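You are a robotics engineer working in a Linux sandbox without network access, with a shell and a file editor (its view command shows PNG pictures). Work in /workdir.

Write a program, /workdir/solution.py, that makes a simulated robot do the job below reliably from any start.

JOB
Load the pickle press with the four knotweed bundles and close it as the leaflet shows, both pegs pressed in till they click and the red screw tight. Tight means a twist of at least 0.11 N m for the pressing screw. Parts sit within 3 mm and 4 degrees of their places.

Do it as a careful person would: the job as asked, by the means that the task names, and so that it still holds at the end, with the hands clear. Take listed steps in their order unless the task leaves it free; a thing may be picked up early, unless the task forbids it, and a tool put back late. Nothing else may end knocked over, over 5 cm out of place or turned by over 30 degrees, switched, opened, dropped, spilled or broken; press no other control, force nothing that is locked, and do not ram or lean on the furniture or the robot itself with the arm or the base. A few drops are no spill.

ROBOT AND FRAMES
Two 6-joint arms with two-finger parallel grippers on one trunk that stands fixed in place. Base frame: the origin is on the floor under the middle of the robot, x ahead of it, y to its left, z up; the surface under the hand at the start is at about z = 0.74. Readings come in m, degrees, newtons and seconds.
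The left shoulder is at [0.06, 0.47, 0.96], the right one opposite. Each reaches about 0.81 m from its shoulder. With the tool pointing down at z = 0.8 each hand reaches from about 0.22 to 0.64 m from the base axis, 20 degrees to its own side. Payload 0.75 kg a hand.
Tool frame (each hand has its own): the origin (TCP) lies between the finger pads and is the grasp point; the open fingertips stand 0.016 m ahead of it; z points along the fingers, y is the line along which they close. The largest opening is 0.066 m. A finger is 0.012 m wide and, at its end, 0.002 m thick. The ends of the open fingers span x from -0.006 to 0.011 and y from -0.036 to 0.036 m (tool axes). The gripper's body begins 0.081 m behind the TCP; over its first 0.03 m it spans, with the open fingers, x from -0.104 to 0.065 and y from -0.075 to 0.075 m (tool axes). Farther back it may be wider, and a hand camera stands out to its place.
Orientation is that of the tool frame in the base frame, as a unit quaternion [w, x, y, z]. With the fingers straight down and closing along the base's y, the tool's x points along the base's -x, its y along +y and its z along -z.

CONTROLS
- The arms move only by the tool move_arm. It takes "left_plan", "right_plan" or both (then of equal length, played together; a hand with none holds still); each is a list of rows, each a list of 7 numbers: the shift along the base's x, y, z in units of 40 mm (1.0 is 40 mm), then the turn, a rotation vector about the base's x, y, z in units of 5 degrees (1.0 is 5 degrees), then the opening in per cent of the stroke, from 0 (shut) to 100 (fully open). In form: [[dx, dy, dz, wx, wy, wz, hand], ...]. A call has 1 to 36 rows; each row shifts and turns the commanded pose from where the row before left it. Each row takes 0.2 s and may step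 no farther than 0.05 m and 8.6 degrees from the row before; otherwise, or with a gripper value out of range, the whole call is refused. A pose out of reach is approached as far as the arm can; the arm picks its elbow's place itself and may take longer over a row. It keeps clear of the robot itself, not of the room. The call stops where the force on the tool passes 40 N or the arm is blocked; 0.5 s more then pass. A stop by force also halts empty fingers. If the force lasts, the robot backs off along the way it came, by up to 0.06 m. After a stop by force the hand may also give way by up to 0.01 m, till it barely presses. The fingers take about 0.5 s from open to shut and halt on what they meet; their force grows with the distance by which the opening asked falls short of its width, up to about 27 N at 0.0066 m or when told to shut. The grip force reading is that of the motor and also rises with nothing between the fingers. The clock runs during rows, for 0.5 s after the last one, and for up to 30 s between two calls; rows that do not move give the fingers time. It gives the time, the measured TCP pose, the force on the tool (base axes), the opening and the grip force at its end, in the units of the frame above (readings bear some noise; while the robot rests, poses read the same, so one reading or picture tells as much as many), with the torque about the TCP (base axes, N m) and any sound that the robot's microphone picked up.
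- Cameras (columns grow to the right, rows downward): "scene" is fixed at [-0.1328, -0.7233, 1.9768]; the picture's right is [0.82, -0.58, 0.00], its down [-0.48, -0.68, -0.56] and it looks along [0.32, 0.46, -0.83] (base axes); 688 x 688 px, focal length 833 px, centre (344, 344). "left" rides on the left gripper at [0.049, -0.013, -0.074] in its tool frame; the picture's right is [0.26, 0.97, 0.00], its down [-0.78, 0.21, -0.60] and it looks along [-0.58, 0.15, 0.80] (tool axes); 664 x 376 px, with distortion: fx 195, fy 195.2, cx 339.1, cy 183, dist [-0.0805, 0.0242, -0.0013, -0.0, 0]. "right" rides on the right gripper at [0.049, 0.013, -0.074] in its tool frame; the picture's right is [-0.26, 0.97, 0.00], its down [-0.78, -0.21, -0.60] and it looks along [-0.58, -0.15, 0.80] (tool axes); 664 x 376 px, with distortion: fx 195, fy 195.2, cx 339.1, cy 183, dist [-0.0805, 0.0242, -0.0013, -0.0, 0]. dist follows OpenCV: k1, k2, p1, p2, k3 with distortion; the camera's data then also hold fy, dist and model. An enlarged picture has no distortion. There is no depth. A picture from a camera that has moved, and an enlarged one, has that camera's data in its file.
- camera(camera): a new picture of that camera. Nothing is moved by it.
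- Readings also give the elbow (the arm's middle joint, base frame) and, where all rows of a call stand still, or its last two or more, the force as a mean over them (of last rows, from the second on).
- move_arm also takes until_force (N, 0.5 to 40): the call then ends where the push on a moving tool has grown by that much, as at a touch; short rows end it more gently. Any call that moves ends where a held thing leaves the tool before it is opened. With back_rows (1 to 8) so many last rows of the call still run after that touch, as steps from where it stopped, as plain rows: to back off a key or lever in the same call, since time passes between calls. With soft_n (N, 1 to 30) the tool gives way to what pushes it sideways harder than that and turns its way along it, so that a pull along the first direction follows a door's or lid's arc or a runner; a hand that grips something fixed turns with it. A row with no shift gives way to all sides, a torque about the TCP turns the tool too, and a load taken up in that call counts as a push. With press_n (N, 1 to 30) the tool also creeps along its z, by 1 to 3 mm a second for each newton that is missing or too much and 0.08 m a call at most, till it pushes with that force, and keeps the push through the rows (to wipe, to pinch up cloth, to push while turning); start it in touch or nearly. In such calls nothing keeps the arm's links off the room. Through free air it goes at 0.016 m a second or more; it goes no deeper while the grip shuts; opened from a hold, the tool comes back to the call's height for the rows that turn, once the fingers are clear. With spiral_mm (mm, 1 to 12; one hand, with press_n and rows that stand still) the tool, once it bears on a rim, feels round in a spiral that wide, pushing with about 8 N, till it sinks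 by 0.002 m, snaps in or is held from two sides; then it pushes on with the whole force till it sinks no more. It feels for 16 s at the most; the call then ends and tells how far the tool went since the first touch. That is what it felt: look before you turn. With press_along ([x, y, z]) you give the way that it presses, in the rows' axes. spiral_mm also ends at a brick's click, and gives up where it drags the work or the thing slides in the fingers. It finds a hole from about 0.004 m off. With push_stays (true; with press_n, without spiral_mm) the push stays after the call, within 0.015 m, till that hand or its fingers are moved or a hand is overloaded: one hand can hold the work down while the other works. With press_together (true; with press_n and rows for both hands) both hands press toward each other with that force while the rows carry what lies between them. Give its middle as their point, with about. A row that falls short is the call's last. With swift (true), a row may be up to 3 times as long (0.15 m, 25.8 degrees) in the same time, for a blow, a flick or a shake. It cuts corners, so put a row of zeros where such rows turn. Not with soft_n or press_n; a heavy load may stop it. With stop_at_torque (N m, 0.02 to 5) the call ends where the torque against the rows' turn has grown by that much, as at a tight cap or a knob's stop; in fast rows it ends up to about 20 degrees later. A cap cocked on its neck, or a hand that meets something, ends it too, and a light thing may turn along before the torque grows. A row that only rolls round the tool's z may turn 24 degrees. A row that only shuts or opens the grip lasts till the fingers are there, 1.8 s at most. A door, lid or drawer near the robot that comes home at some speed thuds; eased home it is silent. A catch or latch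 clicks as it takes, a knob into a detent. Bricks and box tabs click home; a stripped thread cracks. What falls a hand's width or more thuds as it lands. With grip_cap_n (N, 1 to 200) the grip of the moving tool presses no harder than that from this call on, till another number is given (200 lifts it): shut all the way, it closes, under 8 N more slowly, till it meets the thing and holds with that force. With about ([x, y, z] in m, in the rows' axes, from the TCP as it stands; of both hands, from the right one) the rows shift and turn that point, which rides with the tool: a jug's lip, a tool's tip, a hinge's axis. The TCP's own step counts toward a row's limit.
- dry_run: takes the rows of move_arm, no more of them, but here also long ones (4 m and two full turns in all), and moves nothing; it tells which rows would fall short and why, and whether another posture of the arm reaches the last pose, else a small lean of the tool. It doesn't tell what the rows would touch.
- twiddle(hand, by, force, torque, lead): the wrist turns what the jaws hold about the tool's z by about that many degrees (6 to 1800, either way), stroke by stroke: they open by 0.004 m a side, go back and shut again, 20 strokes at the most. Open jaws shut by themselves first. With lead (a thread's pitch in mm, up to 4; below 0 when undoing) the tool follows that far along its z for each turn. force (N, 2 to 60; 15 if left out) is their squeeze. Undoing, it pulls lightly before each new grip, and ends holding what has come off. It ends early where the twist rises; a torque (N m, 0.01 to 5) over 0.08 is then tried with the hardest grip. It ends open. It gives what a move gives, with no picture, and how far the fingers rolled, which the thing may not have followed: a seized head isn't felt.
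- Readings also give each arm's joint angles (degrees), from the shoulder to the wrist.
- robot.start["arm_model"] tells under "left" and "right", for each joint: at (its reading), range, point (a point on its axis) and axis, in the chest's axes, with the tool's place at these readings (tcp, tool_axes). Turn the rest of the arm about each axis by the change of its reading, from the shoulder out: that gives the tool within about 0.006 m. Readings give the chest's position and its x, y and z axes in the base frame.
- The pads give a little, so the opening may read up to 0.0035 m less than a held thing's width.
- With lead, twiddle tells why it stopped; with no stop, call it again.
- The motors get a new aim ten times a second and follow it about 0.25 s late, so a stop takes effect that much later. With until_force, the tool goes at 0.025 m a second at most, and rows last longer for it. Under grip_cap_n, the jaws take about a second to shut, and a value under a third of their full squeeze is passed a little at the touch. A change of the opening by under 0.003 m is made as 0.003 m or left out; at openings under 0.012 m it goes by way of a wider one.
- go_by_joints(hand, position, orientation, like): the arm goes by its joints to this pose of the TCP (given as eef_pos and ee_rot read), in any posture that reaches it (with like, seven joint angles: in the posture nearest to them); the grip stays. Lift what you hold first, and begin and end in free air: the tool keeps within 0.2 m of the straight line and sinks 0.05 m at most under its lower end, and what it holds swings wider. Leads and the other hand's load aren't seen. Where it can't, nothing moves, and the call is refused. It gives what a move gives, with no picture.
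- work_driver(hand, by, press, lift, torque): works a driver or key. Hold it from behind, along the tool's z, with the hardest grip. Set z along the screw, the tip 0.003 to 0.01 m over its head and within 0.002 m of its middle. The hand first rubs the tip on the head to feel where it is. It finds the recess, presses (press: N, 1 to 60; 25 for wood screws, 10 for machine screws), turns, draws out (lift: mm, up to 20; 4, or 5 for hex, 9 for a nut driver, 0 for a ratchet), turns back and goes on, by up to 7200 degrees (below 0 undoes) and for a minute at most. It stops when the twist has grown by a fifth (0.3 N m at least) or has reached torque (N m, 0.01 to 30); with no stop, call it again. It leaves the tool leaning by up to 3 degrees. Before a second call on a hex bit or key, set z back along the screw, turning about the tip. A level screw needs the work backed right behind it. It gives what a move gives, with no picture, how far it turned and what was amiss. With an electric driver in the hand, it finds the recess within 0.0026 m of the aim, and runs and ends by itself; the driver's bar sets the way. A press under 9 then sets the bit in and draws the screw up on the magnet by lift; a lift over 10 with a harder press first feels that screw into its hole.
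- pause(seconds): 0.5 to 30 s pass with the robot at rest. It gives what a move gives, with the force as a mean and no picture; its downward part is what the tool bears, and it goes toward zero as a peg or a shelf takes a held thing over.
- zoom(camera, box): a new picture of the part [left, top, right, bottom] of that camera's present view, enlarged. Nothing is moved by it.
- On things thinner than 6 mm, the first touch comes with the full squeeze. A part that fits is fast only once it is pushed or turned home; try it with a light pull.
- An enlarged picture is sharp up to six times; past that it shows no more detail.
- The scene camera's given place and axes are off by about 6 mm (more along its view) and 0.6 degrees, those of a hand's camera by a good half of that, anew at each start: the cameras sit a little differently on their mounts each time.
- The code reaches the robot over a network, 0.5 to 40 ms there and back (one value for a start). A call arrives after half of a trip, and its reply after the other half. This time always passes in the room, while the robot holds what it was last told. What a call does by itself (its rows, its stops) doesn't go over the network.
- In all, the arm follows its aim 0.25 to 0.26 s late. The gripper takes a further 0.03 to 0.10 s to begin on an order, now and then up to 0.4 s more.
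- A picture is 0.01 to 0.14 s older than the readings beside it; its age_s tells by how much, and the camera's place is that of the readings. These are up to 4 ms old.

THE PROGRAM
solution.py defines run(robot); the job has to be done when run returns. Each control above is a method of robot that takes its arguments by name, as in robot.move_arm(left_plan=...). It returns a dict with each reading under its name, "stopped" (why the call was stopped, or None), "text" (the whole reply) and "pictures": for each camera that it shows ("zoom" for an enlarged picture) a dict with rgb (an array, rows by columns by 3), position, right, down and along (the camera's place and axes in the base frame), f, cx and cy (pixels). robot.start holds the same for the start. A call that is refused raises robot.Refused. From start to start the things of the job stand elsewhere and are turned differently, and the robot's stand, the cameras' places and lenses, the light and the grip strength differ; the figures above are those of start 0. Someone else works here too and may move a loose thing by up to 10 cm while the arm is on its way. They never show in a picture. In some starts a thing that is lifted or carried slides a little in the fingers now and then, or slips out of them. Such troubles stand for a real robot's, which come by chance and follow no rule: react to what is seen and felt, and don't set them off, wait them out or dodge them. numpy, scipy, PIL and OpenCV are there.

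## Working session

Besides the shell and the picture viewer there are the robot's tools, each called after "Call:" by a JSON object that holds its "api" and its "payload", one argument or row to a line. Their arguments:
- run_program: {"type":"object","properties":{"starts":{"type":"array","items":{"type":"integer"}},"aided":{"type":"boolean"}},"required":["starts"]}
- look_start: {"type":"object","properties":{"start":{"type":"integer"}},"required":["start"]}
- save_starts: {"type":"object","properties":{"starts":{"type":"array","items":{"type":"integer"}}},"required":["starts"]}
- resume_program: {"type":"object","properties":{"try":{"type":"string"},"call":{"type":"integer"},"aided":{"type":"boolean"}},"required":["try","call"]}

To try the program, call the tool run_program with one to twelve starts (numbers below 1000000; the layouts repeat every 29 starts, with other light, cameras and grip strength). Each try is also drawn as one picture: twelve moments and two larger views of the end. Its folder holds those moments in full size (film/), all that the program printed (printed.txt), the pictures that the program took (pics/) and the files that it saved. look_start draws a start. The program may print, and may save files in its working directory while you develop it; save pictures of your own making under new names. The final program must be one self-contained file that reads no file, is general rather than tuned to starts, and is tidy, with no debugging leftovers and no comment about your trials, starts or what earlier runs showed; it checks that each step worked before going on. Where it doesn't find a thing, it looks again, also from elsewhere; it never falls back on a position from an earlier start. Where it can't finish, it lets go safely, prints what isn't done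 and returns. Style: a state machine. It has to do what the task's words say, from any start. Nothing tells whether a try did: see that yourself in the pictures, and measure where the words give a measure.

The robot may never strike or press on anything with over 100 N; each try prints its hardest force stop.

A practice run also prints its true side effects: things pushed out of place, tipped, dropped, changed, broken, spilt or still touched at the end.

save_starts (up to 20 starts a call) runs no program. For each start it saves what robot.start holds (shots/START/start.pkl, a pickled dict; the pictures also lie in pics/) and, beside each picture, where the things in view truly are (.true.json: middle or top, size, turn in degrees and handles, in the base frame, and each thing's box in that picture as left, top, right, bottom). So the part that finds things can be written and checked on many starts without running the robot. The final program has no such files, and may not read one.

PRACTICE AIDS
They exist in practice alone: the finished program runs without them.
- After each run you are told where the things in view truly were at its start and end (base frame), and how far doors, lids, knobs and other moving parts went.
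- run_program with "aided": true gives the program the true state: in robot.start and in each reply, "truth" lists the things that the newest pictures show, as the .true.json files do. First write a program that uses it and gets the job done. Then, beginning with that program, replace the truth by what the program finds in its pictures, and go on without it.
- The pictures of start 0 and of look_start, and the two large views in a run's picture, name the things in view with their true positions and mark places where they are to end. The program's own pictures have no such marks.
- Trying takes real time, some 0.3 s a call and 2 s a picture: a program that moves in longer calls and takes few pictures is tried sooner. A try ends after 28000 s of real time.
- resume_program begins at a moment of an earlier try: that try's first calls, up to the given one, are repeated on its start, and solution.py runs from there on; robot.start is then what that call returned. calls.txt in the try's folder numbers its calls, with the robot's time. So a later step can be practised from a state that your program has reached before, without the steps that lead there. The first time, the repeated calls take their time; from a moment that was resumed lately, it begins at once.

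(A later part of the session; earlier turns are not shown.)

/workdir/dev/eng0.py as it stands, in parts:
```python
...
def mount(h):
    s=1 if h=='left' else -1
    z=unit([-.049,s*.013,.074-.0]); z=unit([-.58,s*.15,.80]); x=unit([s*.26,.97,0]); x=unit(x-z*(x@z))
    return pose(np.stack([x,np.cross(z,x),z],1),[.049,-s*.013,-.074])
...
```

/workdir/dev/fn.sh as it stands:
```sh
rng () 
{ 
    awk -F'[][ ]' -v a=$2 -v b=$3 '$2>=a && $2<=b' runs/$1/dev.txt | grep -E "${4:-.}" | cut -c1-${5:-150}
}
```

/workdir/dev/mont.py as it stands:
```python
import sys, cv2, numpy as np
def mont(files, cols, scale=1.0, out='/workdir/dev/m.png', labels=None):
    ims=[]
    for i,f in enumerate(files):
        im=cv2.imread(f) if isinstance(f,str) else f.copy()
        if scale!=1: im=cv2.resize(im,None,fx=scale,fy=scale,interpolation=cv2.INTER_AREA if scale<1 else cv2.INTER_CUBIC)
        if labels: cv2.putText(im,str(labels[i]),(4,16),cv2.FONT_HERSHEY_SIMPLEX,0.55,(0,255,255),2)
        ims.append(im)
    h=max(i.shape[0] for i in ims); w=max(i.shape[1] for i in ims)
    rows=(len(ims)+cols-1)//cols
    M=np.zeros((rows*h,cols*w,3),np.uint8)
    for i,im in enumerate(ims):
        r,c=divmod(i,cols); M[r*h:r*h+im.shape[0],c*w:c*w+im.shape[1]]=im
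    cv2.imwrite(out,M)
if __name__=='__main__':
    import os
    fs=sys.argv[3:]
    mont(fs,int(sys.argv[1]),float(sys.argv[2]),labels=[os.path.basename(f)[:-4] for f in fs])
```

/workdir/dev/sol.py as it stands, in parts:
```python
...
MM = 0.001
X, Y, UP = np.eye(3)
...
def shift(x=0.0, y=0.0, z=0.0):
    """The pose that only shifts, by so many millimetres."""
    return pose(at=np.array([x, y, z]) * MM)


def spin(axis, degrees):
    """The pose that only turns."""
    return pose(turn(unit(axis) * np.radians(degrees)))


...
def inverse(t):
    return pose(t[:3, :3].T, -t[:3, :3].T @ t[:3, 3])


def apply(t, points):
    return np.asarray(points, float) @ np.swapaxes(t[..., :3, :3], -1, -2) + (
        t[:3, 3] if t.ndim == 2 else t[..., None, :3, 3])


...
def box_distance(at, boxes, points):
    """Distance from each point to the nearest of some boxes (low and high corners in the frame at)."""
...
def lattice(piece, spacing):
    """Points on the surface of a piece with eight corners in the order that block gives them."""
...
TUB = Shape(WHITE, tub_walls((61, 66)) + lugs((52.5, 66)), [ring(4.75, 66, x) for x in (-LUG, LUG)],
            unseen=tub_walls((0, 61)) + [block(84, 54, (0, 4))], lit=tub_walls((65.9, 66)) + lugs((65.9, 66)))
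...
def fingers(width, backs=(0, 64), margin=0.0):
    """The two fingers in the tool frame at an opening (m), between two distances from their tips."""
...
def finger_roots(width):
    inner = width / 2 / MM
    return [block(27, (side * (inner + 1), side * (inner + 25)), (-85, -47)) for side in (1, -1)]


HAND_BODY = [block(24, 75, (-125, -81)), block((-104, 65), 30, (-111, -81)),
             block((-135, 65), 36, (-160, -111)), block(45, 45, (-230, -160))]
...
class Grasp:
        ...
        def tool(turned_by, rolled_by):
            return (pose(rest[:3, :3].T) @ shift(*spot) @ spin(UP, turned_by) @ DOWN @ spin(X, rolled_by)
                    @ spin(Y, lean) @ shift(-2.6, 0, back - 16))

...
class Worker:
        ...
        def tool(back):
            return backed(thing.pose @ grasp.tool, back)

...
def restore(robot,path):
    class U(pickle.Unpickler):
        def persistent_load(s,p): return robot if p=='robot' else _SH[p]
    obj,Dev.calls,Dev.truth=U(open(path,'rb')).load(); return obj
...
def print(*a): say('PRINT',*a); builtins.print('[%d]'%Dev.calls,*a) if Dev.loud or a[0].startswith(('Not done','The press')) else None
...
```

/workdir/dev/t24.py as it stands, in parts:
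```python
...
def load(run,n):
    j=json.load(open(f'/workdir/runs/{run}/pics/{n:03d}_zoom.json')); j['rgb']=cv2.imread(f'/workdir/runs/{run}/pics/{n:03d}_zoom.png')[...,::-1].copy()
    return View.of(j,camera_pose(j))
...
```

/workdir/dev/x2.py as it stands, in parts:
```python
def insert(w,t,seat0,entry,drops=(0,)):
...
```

```bash
cd /workdir; v=runs/056_start24/v; python3 dev/mont.py 2 0.8 $v/0203_right_tub.jpg $v/0206_right_bundle.jpg $v/0207_left_tub.jpg $v/0209_left_bundle.jpg; . dev/fn.sh; rng 056_start24 174 210 'measure.*tub' 170;  rng 056_start24 40 80 'TOOK|EFFORTS|direct|relay' 150
```

```text
[174 256]  measure right tub span 4/1 match 0.93 mk 1.00 shown 0.81 surp 0.4 [ 0.1 -0.  -0.2  0.1  0.   0. ] err [ 0.1 -0.6 -0.1] yaw 0.3
[178 256]  measure left tub span 3/1 match 0.90 mk 1.00 shown 0.31 surp 1.8 [-0.3  0.6  0.8 -0.1  0.1 -0.3] err [-0.1 -0.1  0.9] yaw -0.0
[184 263]  measure right tub span 4/1 match 0.92 mk 0.95 shown 0.76 surp 3.4 [ 0.1  1.6 -0.3 -0.7 -0.   0.2] err [ 0.2 -1.7 -0.1] yaw -0.5
[187 263]  measure left tub span 3/1 match 0.52 mk 0.30 shown 0.31 surp 0.9 [0.  0.  0.3 0.2 0.2 0. ] err [ 0.1 -3.2  0.4] yaw -0.7
[193 271]  measure right tub span 4/1 match 0.94 mk 0.98 shown 0.75 surp 3.5 [-0.   1.9  0.4 -1.  -0.4  0.4] err [-0.7 -2.8  0.4] yaw -0.2
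[197 271]  measure left tub span 3/1 match 0.48 mk 0.21 shown 0.33 surp 1.2 [ 0.2  0.2 -0.6  0.3  0.1  0.1] err [-0.7 -3.7  0.3] yaw -0.1
[203 280]  measure right tub span 4/1 match 0.94 mk 1.00 shown 0.78 surp 2.5 [ 0.   1.1  0.8 -0.6 -0.3  0.1] err [-1.3 -3.5  0.7] yaw 0.0
[207 280]  measure left tub span 3/1 match 0.46 mk 0.00 shown 0.30 surp 1.3 [-0.   0.3  0.2 -0.2 -0.2 -0.3] err [-1.5 -3.8  1. ] yaw -0.1
[50 59] EFFORTS 129.8 60.4 [ 0.42 -0.02] -1.0 now [0.52 0.07] 98.0 51
[50 59] direct 3.5
[66 100] TOOK tub left yaw lean roll 0 36 0 cost 3.5
[66 100] direct 1.1
[80 131] direct 2.6
```

View /workdir/dev/m.png

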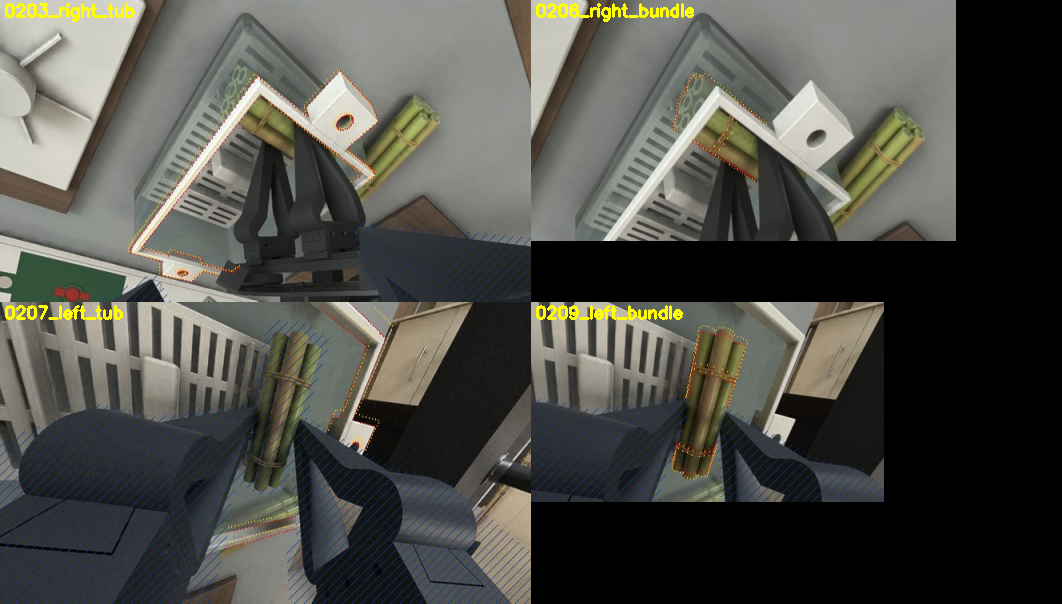

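```bash
cd /workdir; cat > dev/t28.py <<'EOF'
import sys; sys.path.insert(0,'/workdir/dev'); import os; os.chdir('/tmp')
from sol import *
from builtins import print
import glob
job,_=restore(None,glob.glob('/workdir/runs/056_start24/ck_BUNDLES_21*.pkl')[0])
h=job.hands[0]; tub=job.tub
for roll in (6,-6):
  for yaw in (0,180):
    goal=shift(58,0,31)@spin(Y,roll)@spin(UP,yaw); tool=goal@inverse(h.load.local)
    if tool[0,2]<.45: continue
    print('tool axes in tub frame\n',tool[:3,:3].round(2),tool[:3,3]*1000)
    names=['f0','f1','r0','r1','b0','b1','b2','b3']
    for n,p in zip(names,fingers(26*MM)+finger_roots(26*MM)+HAND_BODY):
        P=apply(tool,lattice(p.reshape(2,2,2,3).swapaxes(0,2) if n[0]=='f' else p,3*MM)); d=box_distance(np.eye(4),TUB.boxes,P); print(n,'%.1f'%(d.min()*1000),(P[d.argmin()]*1000).round())
    print('cam',apply(tool,h.mount[:3,3])*1000)
EOF
cd dev; python3 t28.py; cd ..; ls runs/056_start24/film
```

```text
tool axes in tub frame
 [[-0.18  0.81  0.55]
 [ 0.95  0.    0.3 ]
 [ 0.25  0.58 -0.78]] [51.37 -8.38 40.29]
f0 7.5 [73. -6. 36.]
f1 5.6 [ -4. -44.  49.]
r0 12.4 [ 41. -48.  78.]
r1 -1.9 [ -7. -52.  57.]
b0 -1.5 [-55. -52.  60.]
b1 13.8 [-13. -59.  79.]
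b2 35.2 [-36. -62. 100.]
b3 70.6 [-71. -72. 134.]
cam [ -4.43  12.15 100.83]
00_0s.png
01_41s.png
02_82s.png
03_129s.png
04_185s.png
05_278s.png
06_436s.png
07_610s.png
08_798s.png
09_940s.png
10_1108s.png
11_1298s.png
```

```bash
cd /workdir; . dev/fn.sh; rng 056_start19 419 450 'measure|refit|UNSEEN|travel|line|direct' 175; echo; rng 056_start27 286 312 'measure|refit|UNSEEN|SIGHT|LAID|REVIEW|line' 175; ls runs/056_start19/v/04[45]*BAD* runs/056_start27/v/0[23]*BAD* runs/056_start24/v/0{51,52,75,76}*BAD*
```

```text
[419 525]  measure right bundle span 31/5 match 0.91 mk 0.81 shown 0.85 surp 0.5 [-0.7  2.9 -3.7  0.4  0.2  0.3] err [-0.6 -0.9 -4.5] yaw 0.4
[420 531] travel right [ 0.09 -0.24  1.  ] q [ 82. 102. 113.   0.  78.   2.] bias [ 0.3 -4.  -1.  -1.2  1.  -0.2]
[421 539] travel left [0.41 0.1  0.98] q [-48.  63.  75.   3.  57.   1.] bias [ 3.2 -2.2  0.7 -1.8  1.8  2.6]
[422 539]  measure left bundle span 38/11 match 0.90 mk 0.94 shown 0.54 surp 5.6 [-41.5 -17.8   2.5  -1.3   1.    0.1] err [ 3.6 -5.6  1.6] yaw 0.2
[423 539]  measure left bundle span 31/5 match 0.84 mk 1.00 shown 0.81 surp 1.2 [-1.7  0.1  1.7 -0.8 -1.3  0.3] err [-7.7 -7.   0.7] yaw 1.9
[424 539]  measure left tub span 17/8 match 0.46 mk 0.14 shown 1.00 surp 1.1 [-3.7 -0.7  3.  -0.2 -0.3  0.1] err [-3.5 -4.4  2.7] yaw 0.6
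[424 539]   UNSEEN left tub
[424 539] direct 20.9
[426 546] travel left [0.47 0.04 0.84] q [-49.  24.  32.   0.  81.  24.] bias [20.9  7.   2.3 -0.3 -1.5  4.4]
[427 546]  measure left bundle span 22/5 match 0.85 mk 0.93 shown 0.70 surp 2.4 [-12.4  -3.9   0.4  -0.8  -0.1  -0. ] err [-18.8 -10.8  -0.6] yaw 1.7
[428 546]  measure left bundle span 15/4 match 0.88 mk 0.95 shown 0.76 surp 0.6 [-0.6  0.6  1.5 -0.4 -0.2  0.3] err [-8.2 -6.7  0.5] yaw 1.7
[429 547] travel left [0.47 0.04 0.82] q [-50.  24.  38.  -0.  76.  23.] bias [32.7 10.2  1.4 -0.1 -1.3  4. ]
[431 550]  measure left bundle span 15/5 match 0.92 mk 1.00 shown 0.78 surp 1.5 [-2.  -0.   0.3  0.2 -0.4 -0. ] err [-9.6 -7.2 -0.6] yaw 1.3
[436 560] line left [466.2  38.8 778.4] lag [-0.6  2.5 -4.9] F [-2.3  2.6  7.4] w 35.7
[437 562] line left [464.6  40.4 815. ] lag [0.4 1.7 3.5] F [ 2.1 -2.2 -3.3] w 35.9
[438 564] line left [465.   40.2 830.1] lag [-0.4  0.2  4.9] F [ 2.2 -1.7 -3.3] w 35.9
[439 567] travel left [0.34 0.09 0.95] q [-66.  70.  96.  28.  40. -52.] bias [34.5 11.1  2.6 -0.4  0.1  3.8]
[440 567]  measure left bundle span 50/21 match 0.82 mk 0.81 shown 0.72 surp 1.1 [11.3  1.2  1.9 -0.3 -2.5 -1.6] err [ 3.  -6.3  0.9] yaw -0.3
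[441 567]  measure left bundle span 43/7 match 0.92 mk 0.96 shown 0.56 surp 0.4 [ 3.  -1.3 -3.4 -0.4 -0.1 -0.1] err [-3.9 -8.3 -4.3] yaw -0.7
[442 567]  measure left tub span 28/17 match 0.99 mk 1.00 shown 1.00 surp 4.2 [32.7 15.4  4.5  0.8 -0.9  0.8] err [32.8 11.5  4.2] yaw 1.2
[442 567]   refit tub match 0.99 surp 3.8 [32.8 15.4  4.5  0.8 -0.9  0.8] err [32.8 11.5  4.2] yaw 1.2
[442 567] direct inf
[443 573] travel left [0.41 0.07 0.9 ] q [-52.  59.  92.   5.  23.  -4.] bias [24.   8.3  3.3 -0.8  2.   2.9]
[444 573]  measure left bundle span 38/11 match 0.90 mk 0.62 shown 0.33 surp 0.5 [-4.4 -0.   0.5  0.3 -0.1  1.1] err [-20.1 -12.3  -1. ] yaw -0.1
[445 573]  measure left bundle span 32/7 match 0.75 mk 0.00 shown 0.05 surp 0.1 [-0.5  0.5  0.8  0.1 -0.1 -0.1] err [-17.1 -11.8  -0.7] yaw -0.5
[445 573]   UNSEEN left bundle

[286 401]  measure right bundle span 50/6 match 0.77 mk 0.75 shown 0.39 surp 1.0 [ 6.1 11.1 -9.3  0.2 -0.3 -0.4] err [ 10.2   6.9 -11. ] yaw -0.8
[287 401]  measure right bundle span 50/6 match 0.76 mk 0.75 shown 0.39 surp 0.9 [ 6.5 11.1 -9.4  0.2 -0.2 -0.2] err [ 10.3   7.  -11.2] yaw -0.7
[288 401]  measure left tub span 3/1 match 0.85 mk 1.00 shown 0.29 surp 0.9 [ 0.   0.3 -0.1 -0.1 -0.2 -0.1] err [ 5.2 -5.6  0.2] yaw 0.9
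[289 401]  measure left grid span 3/1 match 0.99 mk 0.98 shown 0.46 surp 1.0 [-0.2  0.3 -0.  -0.   0.1 -0.1] err [ 5.  -5.1  0.1] yaw 0.2
[290 401]  measure left bundle span 9/4 match 0.76 mk 0.88 shown 0.70 surp 0.9 [ 0.7 -0.3  0.4  0.4  0.2 -0.3] err [ 4.5 -4.6 -1.3] yaw -0.7
[290 401] SIGHT bundle [58.2 -0.1 31.6] yaw -0.5 tilt 6.3 TRUE [57.2 -0.  33. ] yaw 1 tilt 5
[292 406] line left [422.8 143.2 822. ] lag [ 0.9 -0.2  3.1] F [ 2.  -2.9 -2.7] w 31.9
[292 406] LAID [58.5  0.  32.7] grasp [-6.1  2.7 10.6]
[294 408]  measure left tub span 5/2 match 0.92 mk 1.00 shown 0.68 surp 0.8 [ 0.7 -0.   0.1  0.  -0.2  0.4] err [ 5.9 -5.7  0.3] yaw 1.4
[295 408]  measure left grid span 3/1 match 0.94 mk 0.90 shown 0.62 surp 0.6 [ 0.1  0.1  0.4 -0.   0.1  0.2] err [ 5.5 -5.1  0.5] yaw 0.9
[296 408]  measure left bundle span 11/5 match 0.92 mk 0.91 shown 1.00 surp 1.2 [ 0.8 -0.2 -0.3 -1.9 -0.8  1.3] err [ 4.8 -5.5 -1. ] yaw 1.3
[297 408]  measure right tub span 6/1 match 1.00 mk 1.00 shown 0.92 surp 0.8 [ 0.3  0.4 -0.7  0.1  0.2 -0.1] err [ 5.7 -5.2 -0.5] yaw 1.4
[298 408]  measure right grid span 6/1 match 0.80 mk 0.87 shown 0.56 surp 0.7 [ 0.8  0.9 -1.3  0.   0.1  0. ] err [ 6.1 -4.4 -1.1] yaw 0.7
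[298 408]   refit grid match 0.88 surp 0.6 [ 0.3  0.3 -0.6  0.1  0.1 -0.1] err [ 5.6 -5.  -0.4] yaw 0.6
[299 408]  measure right bundle span 50/6 match 0.82 mk 0.84 shown 0.63 surp 0.8 [ 0.5  1.8 -1.9 -0.2 -0.1 -0.2] err [ 5.3 -3.8 -2.7] yaw 0.7
[300 408]  measure right bundle span 50/6 match 0.81 mk 0.84 shown 0.64 surp 0.5 [ 0.2  0.8 -0.9 -0.2  0.1  0. ] err [ 4.6 -4.7 -2. ] yaw 1.0
[300 408] REVIEW False bundle [58.1 -0.6 21.4] yaw 0.5 tilt 0.2 TRUE [58.2  0.1 22. ] yaw 1 tilt 0
[303 419]  measure left bundle span 37/12 match 0.44 mk 0.00 shown 0.76 surp 1.5 [-10.6  -3.5  -1.1  -1.2   2.5   0.6] err [-6.4 -9.  -2.2] yaw 1.7
[303 419]   UNSEEN left bundle
[304 419]  measure left bundle span 50/9 match 0.84 mk 0.75 shown 0.71 surp 2.5 [  2.5  -9.2 -31.2  -2.8   1.8  -1.9] err [  1.  -10.7 -31.6] yaw -1.9
[305 419]  measure left bundle span 50/7 match 0.81 mk 0.70 shown 0.73 surp 0.7 [ 6.   4.7 -2.8 -0.  -0.4 -1. ] err [ 4.6  2.6 -3.2] yaw -1.3
[305 419]  measure left bundle not in view
[306 419]  measure left bundle span 44/7 match 0.70 mk 0.00 shown 0.14 surp 0.5 [-1.1 -2.   0.6  0.2  0.5  0.8] err [-1.9 -3.2  0.2] yaw -0.5
[307 419]  measure left bundle span 41/7 match 0.70 mk 0.00 shown 0.14 surp 0.3 [-0.6 -0.7  0.6 -0.2  0.3  0.3] err [-1.3 -2.3  0.3] yaw -0.9
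runs/056_start19/v/0445_left_bundle_BAD.jpg
runs/056_start24/v/0512_left_bundle_BAD.jpg
runs/056_start24/v/0513_left_bundle_BAD.jpg
runs/056_start24/v/0757_right_bundle_BAD.jpg
runs/056_start27/v/0303_left_bundle_BAD.jpg
runs/056_start27/v/0336_left_bundle_BAD.jpg
runs/056_start27/v/0348_right_bundle_BAD.jpg
runs/056_start27/v/0356_left_bundle_BAD.jpgls: cannot access 'runs/056_start24/v/052*BAD*': No such file or directory
ls: cannot access 'runs/056_start24/v/076*BAD*': No such file or directory
```

```bash
cd /workdir; python3 dev/mont.py 3 0.7 runs/056_start27/v/0303_left_bundle_BAD.jpg runs/056_start24/v/0512_left_bundle_BAD.jpg runs/056_start24/v/0757_right_bundle_BAD.jpg;  . dev/fn.sh; rng 056_start24 506 513 'measure|refit|UNSEEN|travel|direct|REVIEW' 175; rng 056_start24 738 757 'measure|refit|UNSEEN|travel|direct|REVIEW' 175
```

```text
[506 596]  measure right bundle span 26/5 match 0.84 mk 0.94 shown 0.72 surp 1.0 [ 0.   0.7 -1.7 -0.1  0.8  0.9] err [-1.1  4.9 -1.2] yaw 0.5
[507 596]  measure right bundle span 26/5 match 0.83 mk 0.94 shown 0.73 surp 0.6 [ 0.5  0.9 -1.6  0.1  0.8  0.7] err [-1.   5.  -1.3] yaw 0.5
[507 596] REVIEW True bundle [62.7 -0.1 21.6] yaw 1.3 tilt 0.4 TRUE [63.1  0.8 22. ] yaw 2 tilt 0
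[507 596] direct inf
[507 596] direct 6.1
[507 596] direct 6.9
[507 596] direct 6.1
[508 608] travel right [ 0.09 -0.24  1.  ] q [ 82. 102. 113.  -0.  79.   2.] bias [ 2.  -1.2  1.   0.5  0.4  1. ]
[511 616] travel left [0.36 0.14 0.83] q [-38.  52.  95. -37.  43. -26.] bias [ 0.4  3.5  4.7 -0.9  1.5 -0.1]
[512 616]  measure left bundle span 24/6 match 0.44 mk 0.00 shown 0.93 surp 4.0 [-21.4  22.    0.8   0.7   1.2  -0.5] err [29.7 14.1  0.5] yaw -0.1
[512 616]   UNSEEN left bundle
[513 616]  measure left bundle span 50/9 match 0.00 mk 0.00 shown 0.00 surp 0.0 [0. 0. 0. 0. 0. 0.] err [-0.1 -0.  -4.3] yaw -0.8
[513 616]   UNSEEN left bundle
[738 878]  measure right bundle span 44/6 match 0.78 mk 0.63 shown 0.72 surp 0.4 [ 1.8  1.7 -2.1  0.8  0.1  0.7] err [ 4.2  1.3 -2.3] yaw -0.0
[738 878] REVIEW True bundle [-22.7   0.6  21.7] yaw 0.8 tilt 0.2 TRUE [-22.    0.8  22. ] yaw 1 tilt 0
[739 878]  measure right tub span 7/2 match 0.97 mk 1.00 shown 1.00 surp 0.1 [ 0.1 -0.  -0.  -0.  -0.  -0. ] err [ 1.8 -0.2  0.1] yaw -0.4
[740 878]  measure right bundle span 49/7 match 0.81 mk 0.93 shown 0.68 surp 0.5 [-1.7 -1.3  1.  -0.5  0.  -0.6] err [-0.  -2.   0.8] yaw -1.2
[741 878]  measure right bundle span 48/6 match 0.81 mk 0.93 shown 0.69 surp 0.3 [-1.4 -1.1  1.3 -0.5  0.  -0.5] err [-0.2 -2.1  1. ] yaw -1.3
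[741 878] REVIEW True bundle [-59.4   1.2  21.6] yaw -0.5 tilt 0.1 TRUE [-60.    1.1  22. ] yaw 0 tilt 0
[742 878]  measure right tub span 6/2 match 0.97 mk 1.00 shown 1.00 surp 0.1 [ 0.   0.1  0.  -0.  -0.   0. ] err [ 1.7 -0.2  0.2] yaw -0.4
[743 878]  measure right bundle span 38/7 match 0.89 mk 0.83 shown 0.68 surp 1.0 [ 3.6  4.1 -5.6  1.9 -0.1  0.8] err [ 5.9  4.2 -5.7] yaw 1.1
[744 878]  measure right bundle span 38/6 match 0.91 mk 0.90 shown 0.68 surp 0.9 [ 3.5  4.4 -5.6  1.6  0.   0.9] err [ 5.9  4.2 -5.7] yaw 1.1
[744 878] REVIEW True bundle [23.3  0.1 21.7] yaw -0.3 tilt 0.4 TRUE [24.   0.2 22. ] yaw -1 tilt 0
[745 878]  measure right tub span 6/2 match 0.97 mk 1.00 shown 1.00 surp 0.1 [ 0.  -0.   0.1 -0.  -0.  -0. ] err [ 1.7 -0.2  0.2] yaw -0.4
[746 878]  measure right bundle span 35/7 match 0.90 mk 0.94 shown 0.73 surp 0.7 [ 0.1  1.  -2.1  0.   0.6  0.6] err [ 3.2  0.9 -2.3] yaw 0.4
[747 878]  measure right bundle span 34/6 match 0.91 mk 0.94 shown 0.70 surp 0.4 [ 0.9  1.5 -2.1  0.1  0.6  0.4] err [ 3.2  0.9 -2.3] yaw 0.4
[747 878] REVIEW False bundle [63.4  0.3 21.6] yaw 1.4 tilt 0.1 TRUE [64.  -0.2 22. ] yaw 1 tilt 0
[748 882] travel right [ 0.29 -0.13  0.95] q [ 58.  83. 111.  -4.  30.   5.] bias [ 2.2 -5.1 -1.   1.   0.   0.5]
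[749 882]  measure right bundle span 41/11 match 0.85 mk 0.83 shown 0.60 surp 0.4 [ 2.7  3.5 -3.7 -0.7 -0.8  0.2] err [ 5.   2.9 -3.9] yaw 0.2
[750 882]  measure right bundle span 41/7 match 0.84 mk 0.92 shown 0.54 surp 0.3 [ 2.   2.7 -3.3 -0.3  0.1 -0.3] err [ 4.6  2.4 -3.4] yaw 0.0
[751 882]  measure right tub span 7/1 match 0.96 mk 1.00 shown 0.99 surp 0.6 [-0.3  0.7  0.5  0.1  0.   0.1] err [1.4 0.4 0.7] yaw -0.3
[751 882] direct inf
[752 890] travel right [ 0.31 -0.1   0.92] q [ 57.  73. 106.  -3.  25.   3.] bias [ 2.1 -4.9 -0.8  0.9  0.2  0.2]
[753 890]  measure right bundle span 36/11 match 0.83 mk 0.80 shown 0.33 surp 0.6 [ 0.5  3.8 -4.2  0.5  0.4 -0.1] err [ 3.1  3.  -4.3] yaw -0.1
[754 890]  measure right bundle span 34/7 match 0.85 mk 0.80 shown 0.57 surp 0.4 [ 2.   2.7 -3.2  0.5  0.1  0.1] err [ 3.6  2.4 -3.4] yaw -0.0
[755 890]  measure right tub span 15/8 match 0.97 mk 1.00 shown 0.93 surp 0.3 [-1.   0.5 -0.1  0.1  0.1  0.1] err [0.6 0.2 0. ] yaw -0.5
[755 890] direct inf
[756 898] travel right [ 0.29 -0.13  0.95] q [ 58.  83. 111.  -3.  30.   4.] bias [ 3.  -5.3 -0.2  0.9  0.1  0.2]
[757 898]  measure right bundle span 44/11 match 0.34 mk 0.43 shown 0.67 surp 0.5 [-0.2 -1.1  0.   1.6 -0.5 -0.3] err [ 1.7 -1.4 -0.2] yaw -0.4
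[757 898]   UNSEEN right bundle
```

View /workdir/dev/m.png

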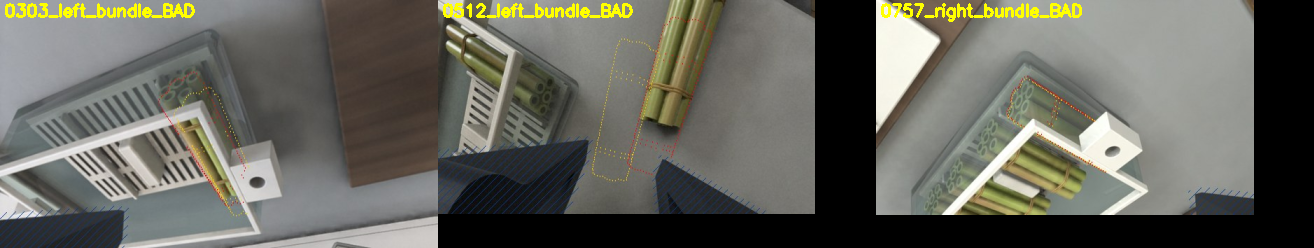

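```bash
cd /workdir; wc -l src/*.py; cat src/a_geometry.py src/b_shapes.py
```

```text
   120 src/a_geometry.py
   202 src/b_shapes.py
   262 src/c_vision.py
   203 src/d_arm.py
   240 src/e_map.py
   265 src/f_eyes.py
   298 src/g_planner.py
   382 src/h_skills.py
   588 src/i_job.py
  2560 total
from contextlib import suppress
from copy import copy
from enum import Enum
from functools import cached_property, lru_cache

import cv2
import numpy as np
from scipy.spatial.transform import Rotation

MM = 0.001
X, Y, UP = np.eye(3)


# ---------------------------------------------------------------- poses

def norm(v):
    return np.sqrt(np.einsum("...i,...i", v, v))


def unit(v):
    v = np.asarray(v, float)
    return v / np.maximum(norm(v), 1e-12)[..., None]


def turn(vector):
    """Rotation matrix of a rotation vector in radians."""
    return cv2.Rodrigues(np.asarray(vector, float).reshape(3, 1))[0]


def turn_vector(rot):
    return Rotation.from_matrix(rot).as_rotvec()


def pose(rot=None, at=(0.0, 0.0, 0.0)):
    out = np.eye(4)
    if rot is not None:
        out[:3, :3] = rot
    out[:3, 3] = at
    return out


def shift(x=0.0, y=0.0, z=0.0):
    """The pose that only shifts, by so many millimetres."""
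    return pose(at=np.array([x, y, z]) * MM)


def spin(axis, degrees):
    """The pose that only turns."""
    return pose(turn(unit(axis) * np.radians(degrees)))


def moved(t, by):
    out = np.array(t)
    out[..., :3, 3] += by
    return out


def turned(t, axis, degrees):
    """A pose turned about its own origin, round an axis of the outer frame."""
    return pose(spin(axis, degrees)[:3, :3] @ t[:3, :3], t[:3, 3])


def nudged(t, twist):
    """A pose shifted by twist[:3] and turned about its own origin by twist[3:]."""
    return pose(turn(twist[3:]) @ t[:3, :3], t[:3, 3] + twist[:3])


def twist_to(a, b):
    """The twist that nudges pose a to pose b."""
    return np.r_[b[:3, 3] - a[:3, 3], turn_vector(b[:3, :3] @ a[:3, :3].T)]


def inverse(t):
    return pose(t[:3, :3].T, -t[:3, :3].T @ t[:3, 3])


def apply(t, points):
    return np.asarray(points, float) @ np.swapaxes(t[..., :3, :3], -1, -2) + (
        t[:3, 3] if t.ndim == 2 else t[..., None, :3, 3])


def yaw_of(t):
    return np.degrees(np.arctan2(t[1, 0], t[0, 0]))


def angle_between(a, b):
    return np.degrees(np.arccos(np.clip((unit(a) * unit(b)).sum(-1), -1.0, 1.0)))


def align(a, b):
    """The smallest rotation that takes direction a to direction b."""
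    return spin(np.cross(a, b) + 1e-12, angle_between(a, b))[:3, :3]


def gap(a, b):
    """Distance (m) and angle (degrees) between two poses."""
    twist = twist_to(a, b)
    return norm(twist[:3]), np.degrees(norm(twist[3:]))


def blend(a, b, share):
    return nudged(a, share * twist_to(a, b))


def spread(along, about, axes=None):
    """Covariance of a twist, from deviations in mm along and in degrees about three axes."""
    sigma = np.r_[np.broadcast_to(along, 3) * MM, np.radians(np.broadcast_to(about, 3))]
    frame = np.kron(np.eye(2), np.eye(3) if axes is None else axes[:3, :3])
    return frame @ np.diag(sigma ** 2) @ frame.T


def box_distance(at, boxes, points):
    """Distance from each point to the nearest of some boxes (low and high corners in the frame at)."""
    offsets = np.asarray(points, np.float32) - np.float32(at[:3, 3])
    local = np.float32(at[:3, :3].T) @ offsets.reshape(-1, 3).T
    nearest = np.inf
    for low, high in np.float32(boxes)[..., None]:
        beyond = np.maximum(low - local, local - high)
        nearest = np.minimum(nearest, np.sqrt((np.maximum(beyond, 0) ** 2).sum(0)) + np.minimum(beyond.max(0), 0))
    return nearest.reshape(offsets.shape[:-1])


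# ---------------------------------------------------------------- shapes (sizes in mm)

TABLE = 0.74
BOARD_TOP = TABLE + 8 * MM
WHITE, GREEN, RED, STALK, WOOD = np.array(
    [(1 / 3, 1 / 3, 1 / 3), (-1, 1, 0), (0.5, -0.5, 0), (0.1, 0.7, -0.8), (0.7, -0.5, -0.7)])


def block(x, y, z):
    """Corners of a box. A single number stands for the range from minus to plus that."""
    x, y, z = [(-side, side) if np.isscalar(side) else side for side in (x, y, z)]
    return np.array([[a, b, c] for a in x for b in y for c in z]) * MM


def ring(radius, z, x=0.0, y=0.0, corners=36):
    angle = np.arange(corners) * 2 * np.pi / corners
    return np.column_stack([x + radius * np.cos(angle), y + radius * np.sin(angle),
                            np.full(corners, z)]) * MM


def rod(radius, z, x=0.0, y=0.0, corners=36):
    return np.vstack([ring(radius, end, x, y, corners) for end in z])


def bevelled_rod(radius, z, bevel):
    return np.vstack([rod(radius - bevel, z), rod(radius, (z[0] + bevel, z[1] - bevel))])


def rounded(halves, radius):
    """A box with rounded edges."""
    ways = unit([way for way in np.ndindex(3, 3, 3) if any(way)])
    octant = np.subtract(halves, radius) + radius * ways
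    return np.vstack([octant * signs for signs in block(1, 1, 1)])


def lattice(piece, spacing):
    """Points on the surface of a piece with eight corners in the order that block gives them."""
    corners = piece.reshape(2, 2, 2, 3)
    counts = [int(norm(np.diff(corners, axis=axis)).max() / spacing) + 2 for axis in range(3)]
    shares = np.stack(np.meshgrid(*[np.linspace(0, 1, count) for count in counts]), -1).reshape(-1, 3)
    shares = shares[((shares == 0) | (shares == 1)).any(1)]
    weights = np.stack([1 - shares, shares], 1)
    return np.einsum("ni,nj,nk,ijkd->nd", weights[..., 0], weights[..., 1], weights[..., 2], corners)


class Shape:
    """What a kind of thing looks like and what room it takes.

    tones: weights of the log colours in which it stands out from its surroundings
    glance: the tones by which it is first sought, if not just the first of these
    solids: convex pieces whose union gives its outline; holes: dark rings on its upper faces
    marks: further edges on it, each as a point, a way along it and the way it faces; ink: the tone that falls there
    rest: its pose when it lies on a surface at height 0; period: yaw after which it looks the same
    unseen: pieces that take room but show no outline; grain: the finest detail worth a pixel
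    lit: the pieces that show instead where only the upper faces catch the light
    fair: the share of its outline that lies on edges in a fair picture
    ragged: by what share one of its kind may look bigger or smaller than another
    """

    def __init__(self, tones, solids, holes=(), marks=np.zeros((0, 3, 3)), ink=WHITE, rest=np.eye(4), period=180,
                 unseen=(), grain=0.2, lit=None, fair=0.88, glance=None, ragged=0.0):
        self.tones, self.solids, self.holes, self.marks, self.ink = np.atleast_2d(tones), solids, holes, marks, ink
        self.glance = self.tones[:1] if glance is None else glance
        self.guises = [self] if lit is None else [Shape(tones, lit, holes, marks), self]
        self.rest, self.period, self.grain, self.fair, self.ragged = rest, period, grain * MM, fair, ragged
        self.boxes = np.array([[piece.min(0), piece.max(0)] for piece in [*solids, *unseen]])
        self.opaque = self.boxes[:len(solids)]
        self.points = np.vstack(solids)
        self.radius = norm(self.points).max()
        self.bounds = block(*np.array([self.points.min(0), self.points.max(0)]).T / MM)

    @cached_property
    def blocks(self):
        return [block(*box.T / MM) for box in self.boxes]

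    @cached_property
    def skin(self):
        """Points all over the room that it takes."""
        return np.vstack([lattice(piece, 15 * MM) for piece in self.blocks])

    @cached_property
    def brims(self):
        """Close-set points along the upper edges of its pieces."""
        return np.vstack([np.linspace(piece[a], piece[b], int(norm(piece[a] - piece[b]) / (3 * MM)) + 2)
                          for piece in self.blocks for a, b in ((1, 3), (3, 7), (7, 5), (5, 1))])


LUG = 96


def tub_walls(z):
    return [block(84, (50, 54), z), block(84, (-54, -50), z),
            block((80, 84), 54, z), block((-84, -80), 54, z)]


def lugs(z):
    return [block((84, 108), 16, z), block((-108, -84), 16, z)]


def stalks():
    """Six stalks in a hexagon round a core, lying along y."""
    outer = [rod(4.93, (-43, 43), 10 * np.cos(a), 10 * np.sin(a), 12) for a in np.radians(range(0, 360, 60))]
    return [apply(spin(X, 90), piece) for piece in outer + [rod(9, (-41, 41), corners=6)]]


def ties():
    """Both edges of the two strings round a bundle."""
    faces = [turn(np.radians(degrees) * Y) for degrees in range(0, 360, 60)]
    return np.array([np.array([np.array([x, y + 1.5 * side, 14.2]) * MM, side * X, UP]) @ face
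                     for face in faces for y in (-24, 24) for side in (-1, 1) for x in (-5.4, -1.8, 1.8, 5.4)])


def slots():
    """The edges of the grid's slots. Each counts only from the side from which it hides the wall under it."""
    marks = []
    for x in (np.arange(-9, 9) + 0.5) * 8.39:
        for y, half in [(-30.5, 11.5), (30.5, 11.5)] + [(0, 13)] * int(abs(x) > 15):
            spots = [(side * X, (1.7 * side, along)) for side in (-1, 1) for along in (-5, 5)]
            spots += [(side * Y, (0, half * side)) for side in (-1, 1)]
            marks += [(np.r_[x + dx, y + dy, 4] * MM, np.cross(out, UP), unit(out + 0.45 * UP))
                      for out, (dx, dy) in spots if abs(abs(x) - 41.5) > 6]
    return np.array(marks)


def knob_top():
    return np.array([(point, unit(np.cross(UP, point)), UP) for point in ring(14, 21, corners=20)])


TUB = Shape(WHITE, tub_walls((61, 66)) + lugs((52.5, 66)), [ring(4.75, 66, x) for x in (-LUG, LUG)],
            unseen=tub_walls((0, 61)) + [block(84, 54, (0, 4))], lit=tub_walls((65.9, 66)) + lugs((65.9, 66)))
GRID = Shape(WHITE, [block(78, 48, (0, 4)), block(6, 20, (4, 26))], marks=slots(),
             unseen=[block((40, 43), 45, (4, 12)), block((-43, -40), 45, (4, 12))],
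             lit=[block(78, 48, (3.9, 4)), block(6, 20, (4, 26))])
PLATE = Shape(WHITE, [block(78, 48, (0, 4.5)), rod(14, (4.5, 21))], marks=knob_top(),
              lit=[block(78, 48, (4.4, 4.5)), rod(14, (4.5, 21))])
LID = Shape(GREEN, [block(84, 54, (5.5, 10)), block(108, 16, (5.5, 10)), rod(19, (10, 26))],
            [ring(5.1, 10, x) for x in (-LUG, LUG)] + [ring(8.2, 26)])
LID_SEAT = shift(z=60.5)
LIDDED_TUB = Shape(GREEN, [apply(LID_SEAT, piece) for piece in LID.solids],
                   [apply(LID_SEAT, hole) for hole in LID.holes], unseen=[block(84, 54, (0, 66))] + lugs((52.5, 66)))
BUNDLE = Shape([STALK, GREEN, 0.4 * WHITE], stalks(), marks=ties(), ink=GREEN, rest=shift(z=13.66),
               grain=0.55, fair=0.75, ragged=0.045)
PEG = Shape([WHITE, GREEN, -0.4 * WHITE],
            [bevelled_rod(10.05, (-7.5, 7.5), 0.6), bevelled_rod(4.45, (-23.3, -6), 1.1)],
            rest=shift(z=10) @ spin(X, 90), period=360, grain=0.25, fair=0.75, glance=[3 * WHITE, -1.5 * WHITE])
SCREW = Shape(RED, [bevelled_rod(12.8, (-9, 9), 0.6), rounded((28, 7, 7.9), 3.8) + 0.6 * MM * UP,
                    bevelled_rod(7.2, (-39.6, -7), 1.3)],
              rest=shift(z=13) @ spin(X, 90), period=360, grain=0.4, fair=0.8)
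BUNDLE_BOARD = Shape(WOOD, [block(125, 110, (0, 8))], grain=0.8, fair=0.8)
SOCKETS = ((-82, 9.5, 4.8, 23), (-26, 9.5, 4.8, 23), (57, 14, 8.3, 28))
PRESS_BOARD = Shape(WOOD, [block(160, 115, (0, 8))], [ring(bore, top, 123, y) for y, _, bore, top in SOCKETS],
                    period=360, unseen=[rod(radius, (8, top), 123, y) for y, radius, _, top in SOCKETS],
                    grain=0.8, fair=0.8)
BOARDS = (BUNDLE_BOARD, PRESS_BOARD)
LEAFLET = Shape(WHITE, [block(210, (0, 303), (-2, 0))], rest=spin(X, 61), period=360,
                unseen=[block(200, (0, 290), (-170, 0))], grain=1.5, fair=0.8)
ROBOT_BODY = Shape(WHITE, [block((-400, 178), 650, (700, 820))]
                   + [block((-40, 160), (y - 100, y + 100), (820, 1030)) for y in (-470, 470)])
LIMB = Shape(-WHITE, [block((-40, 340), 42, 42)])
NEXT_TABLE = Shape(WHITE, [block((-200, 500), (-1200, -645), (0, 280))])


def fingers(width, backs=(0, 64), margin=0.0):
    """The two fingers in the tool frame at an opening (m), between two distances from their tips."""
    pieces = []
    for side in (1, -1):
        corners = []
        for back in (backs[0] - margin, backs[1]):
            inner = width / 2 / MM
            for x in (-2.1 - 0.32 * back - margin, 7.7 + 0.218 * back + margin):
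                for y in (inner + 0.083 * back - margin, inner + 1.64 + 0.4 * back + margin):
                    corners.append([x, side * y, 16 - back])
        pieces.append(np.array(corners) * MM)
    return pieces


def finger_distance(points, width):
    """Distance from points in the tool frame to the fingers at an opening, or a little less."""
    x, side, back = points[..., 0], abs(points[..., 1]) - width / 2, 16 * MM - points[..., 2]
    return np.max([(side - 1.64 * MM - 0.4 * back) / 1.08, 0.083 * back - side, x - 7.7 * MM - 0.218 * back,
                   -x - 2.1 * MM - 0.32 * back, -back, back - 64 * MM], axis=0)


def finger_roots(width):
    inner = width / 2 / MM
    return [block(27, (side * (inner + 1), side * (inner + 25)), (-85, -47)) for side in (1, -1)]


HAND_BODY = [block(24, 75, (-125, -81)), block((-104, 65), 30, (-111, -81)),
             block((-135, 65), 36, (-160, -111)), block(45, 45, (-230, -160))]


@lru_cache(maxsize=64)
def hand_shape(width):
    stretches = [fingers(width, backs) for backs in ((0, 12), (12, 28), (28, 46), (46, 64))]
    return Shape(-WHITE, HAND_BODY + finger_roots(width) + sum(stretches, []))


def grown(piece, margin):
    return piece + margin * np.sign(np.round(piece - piece.mean(0), 6))
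```

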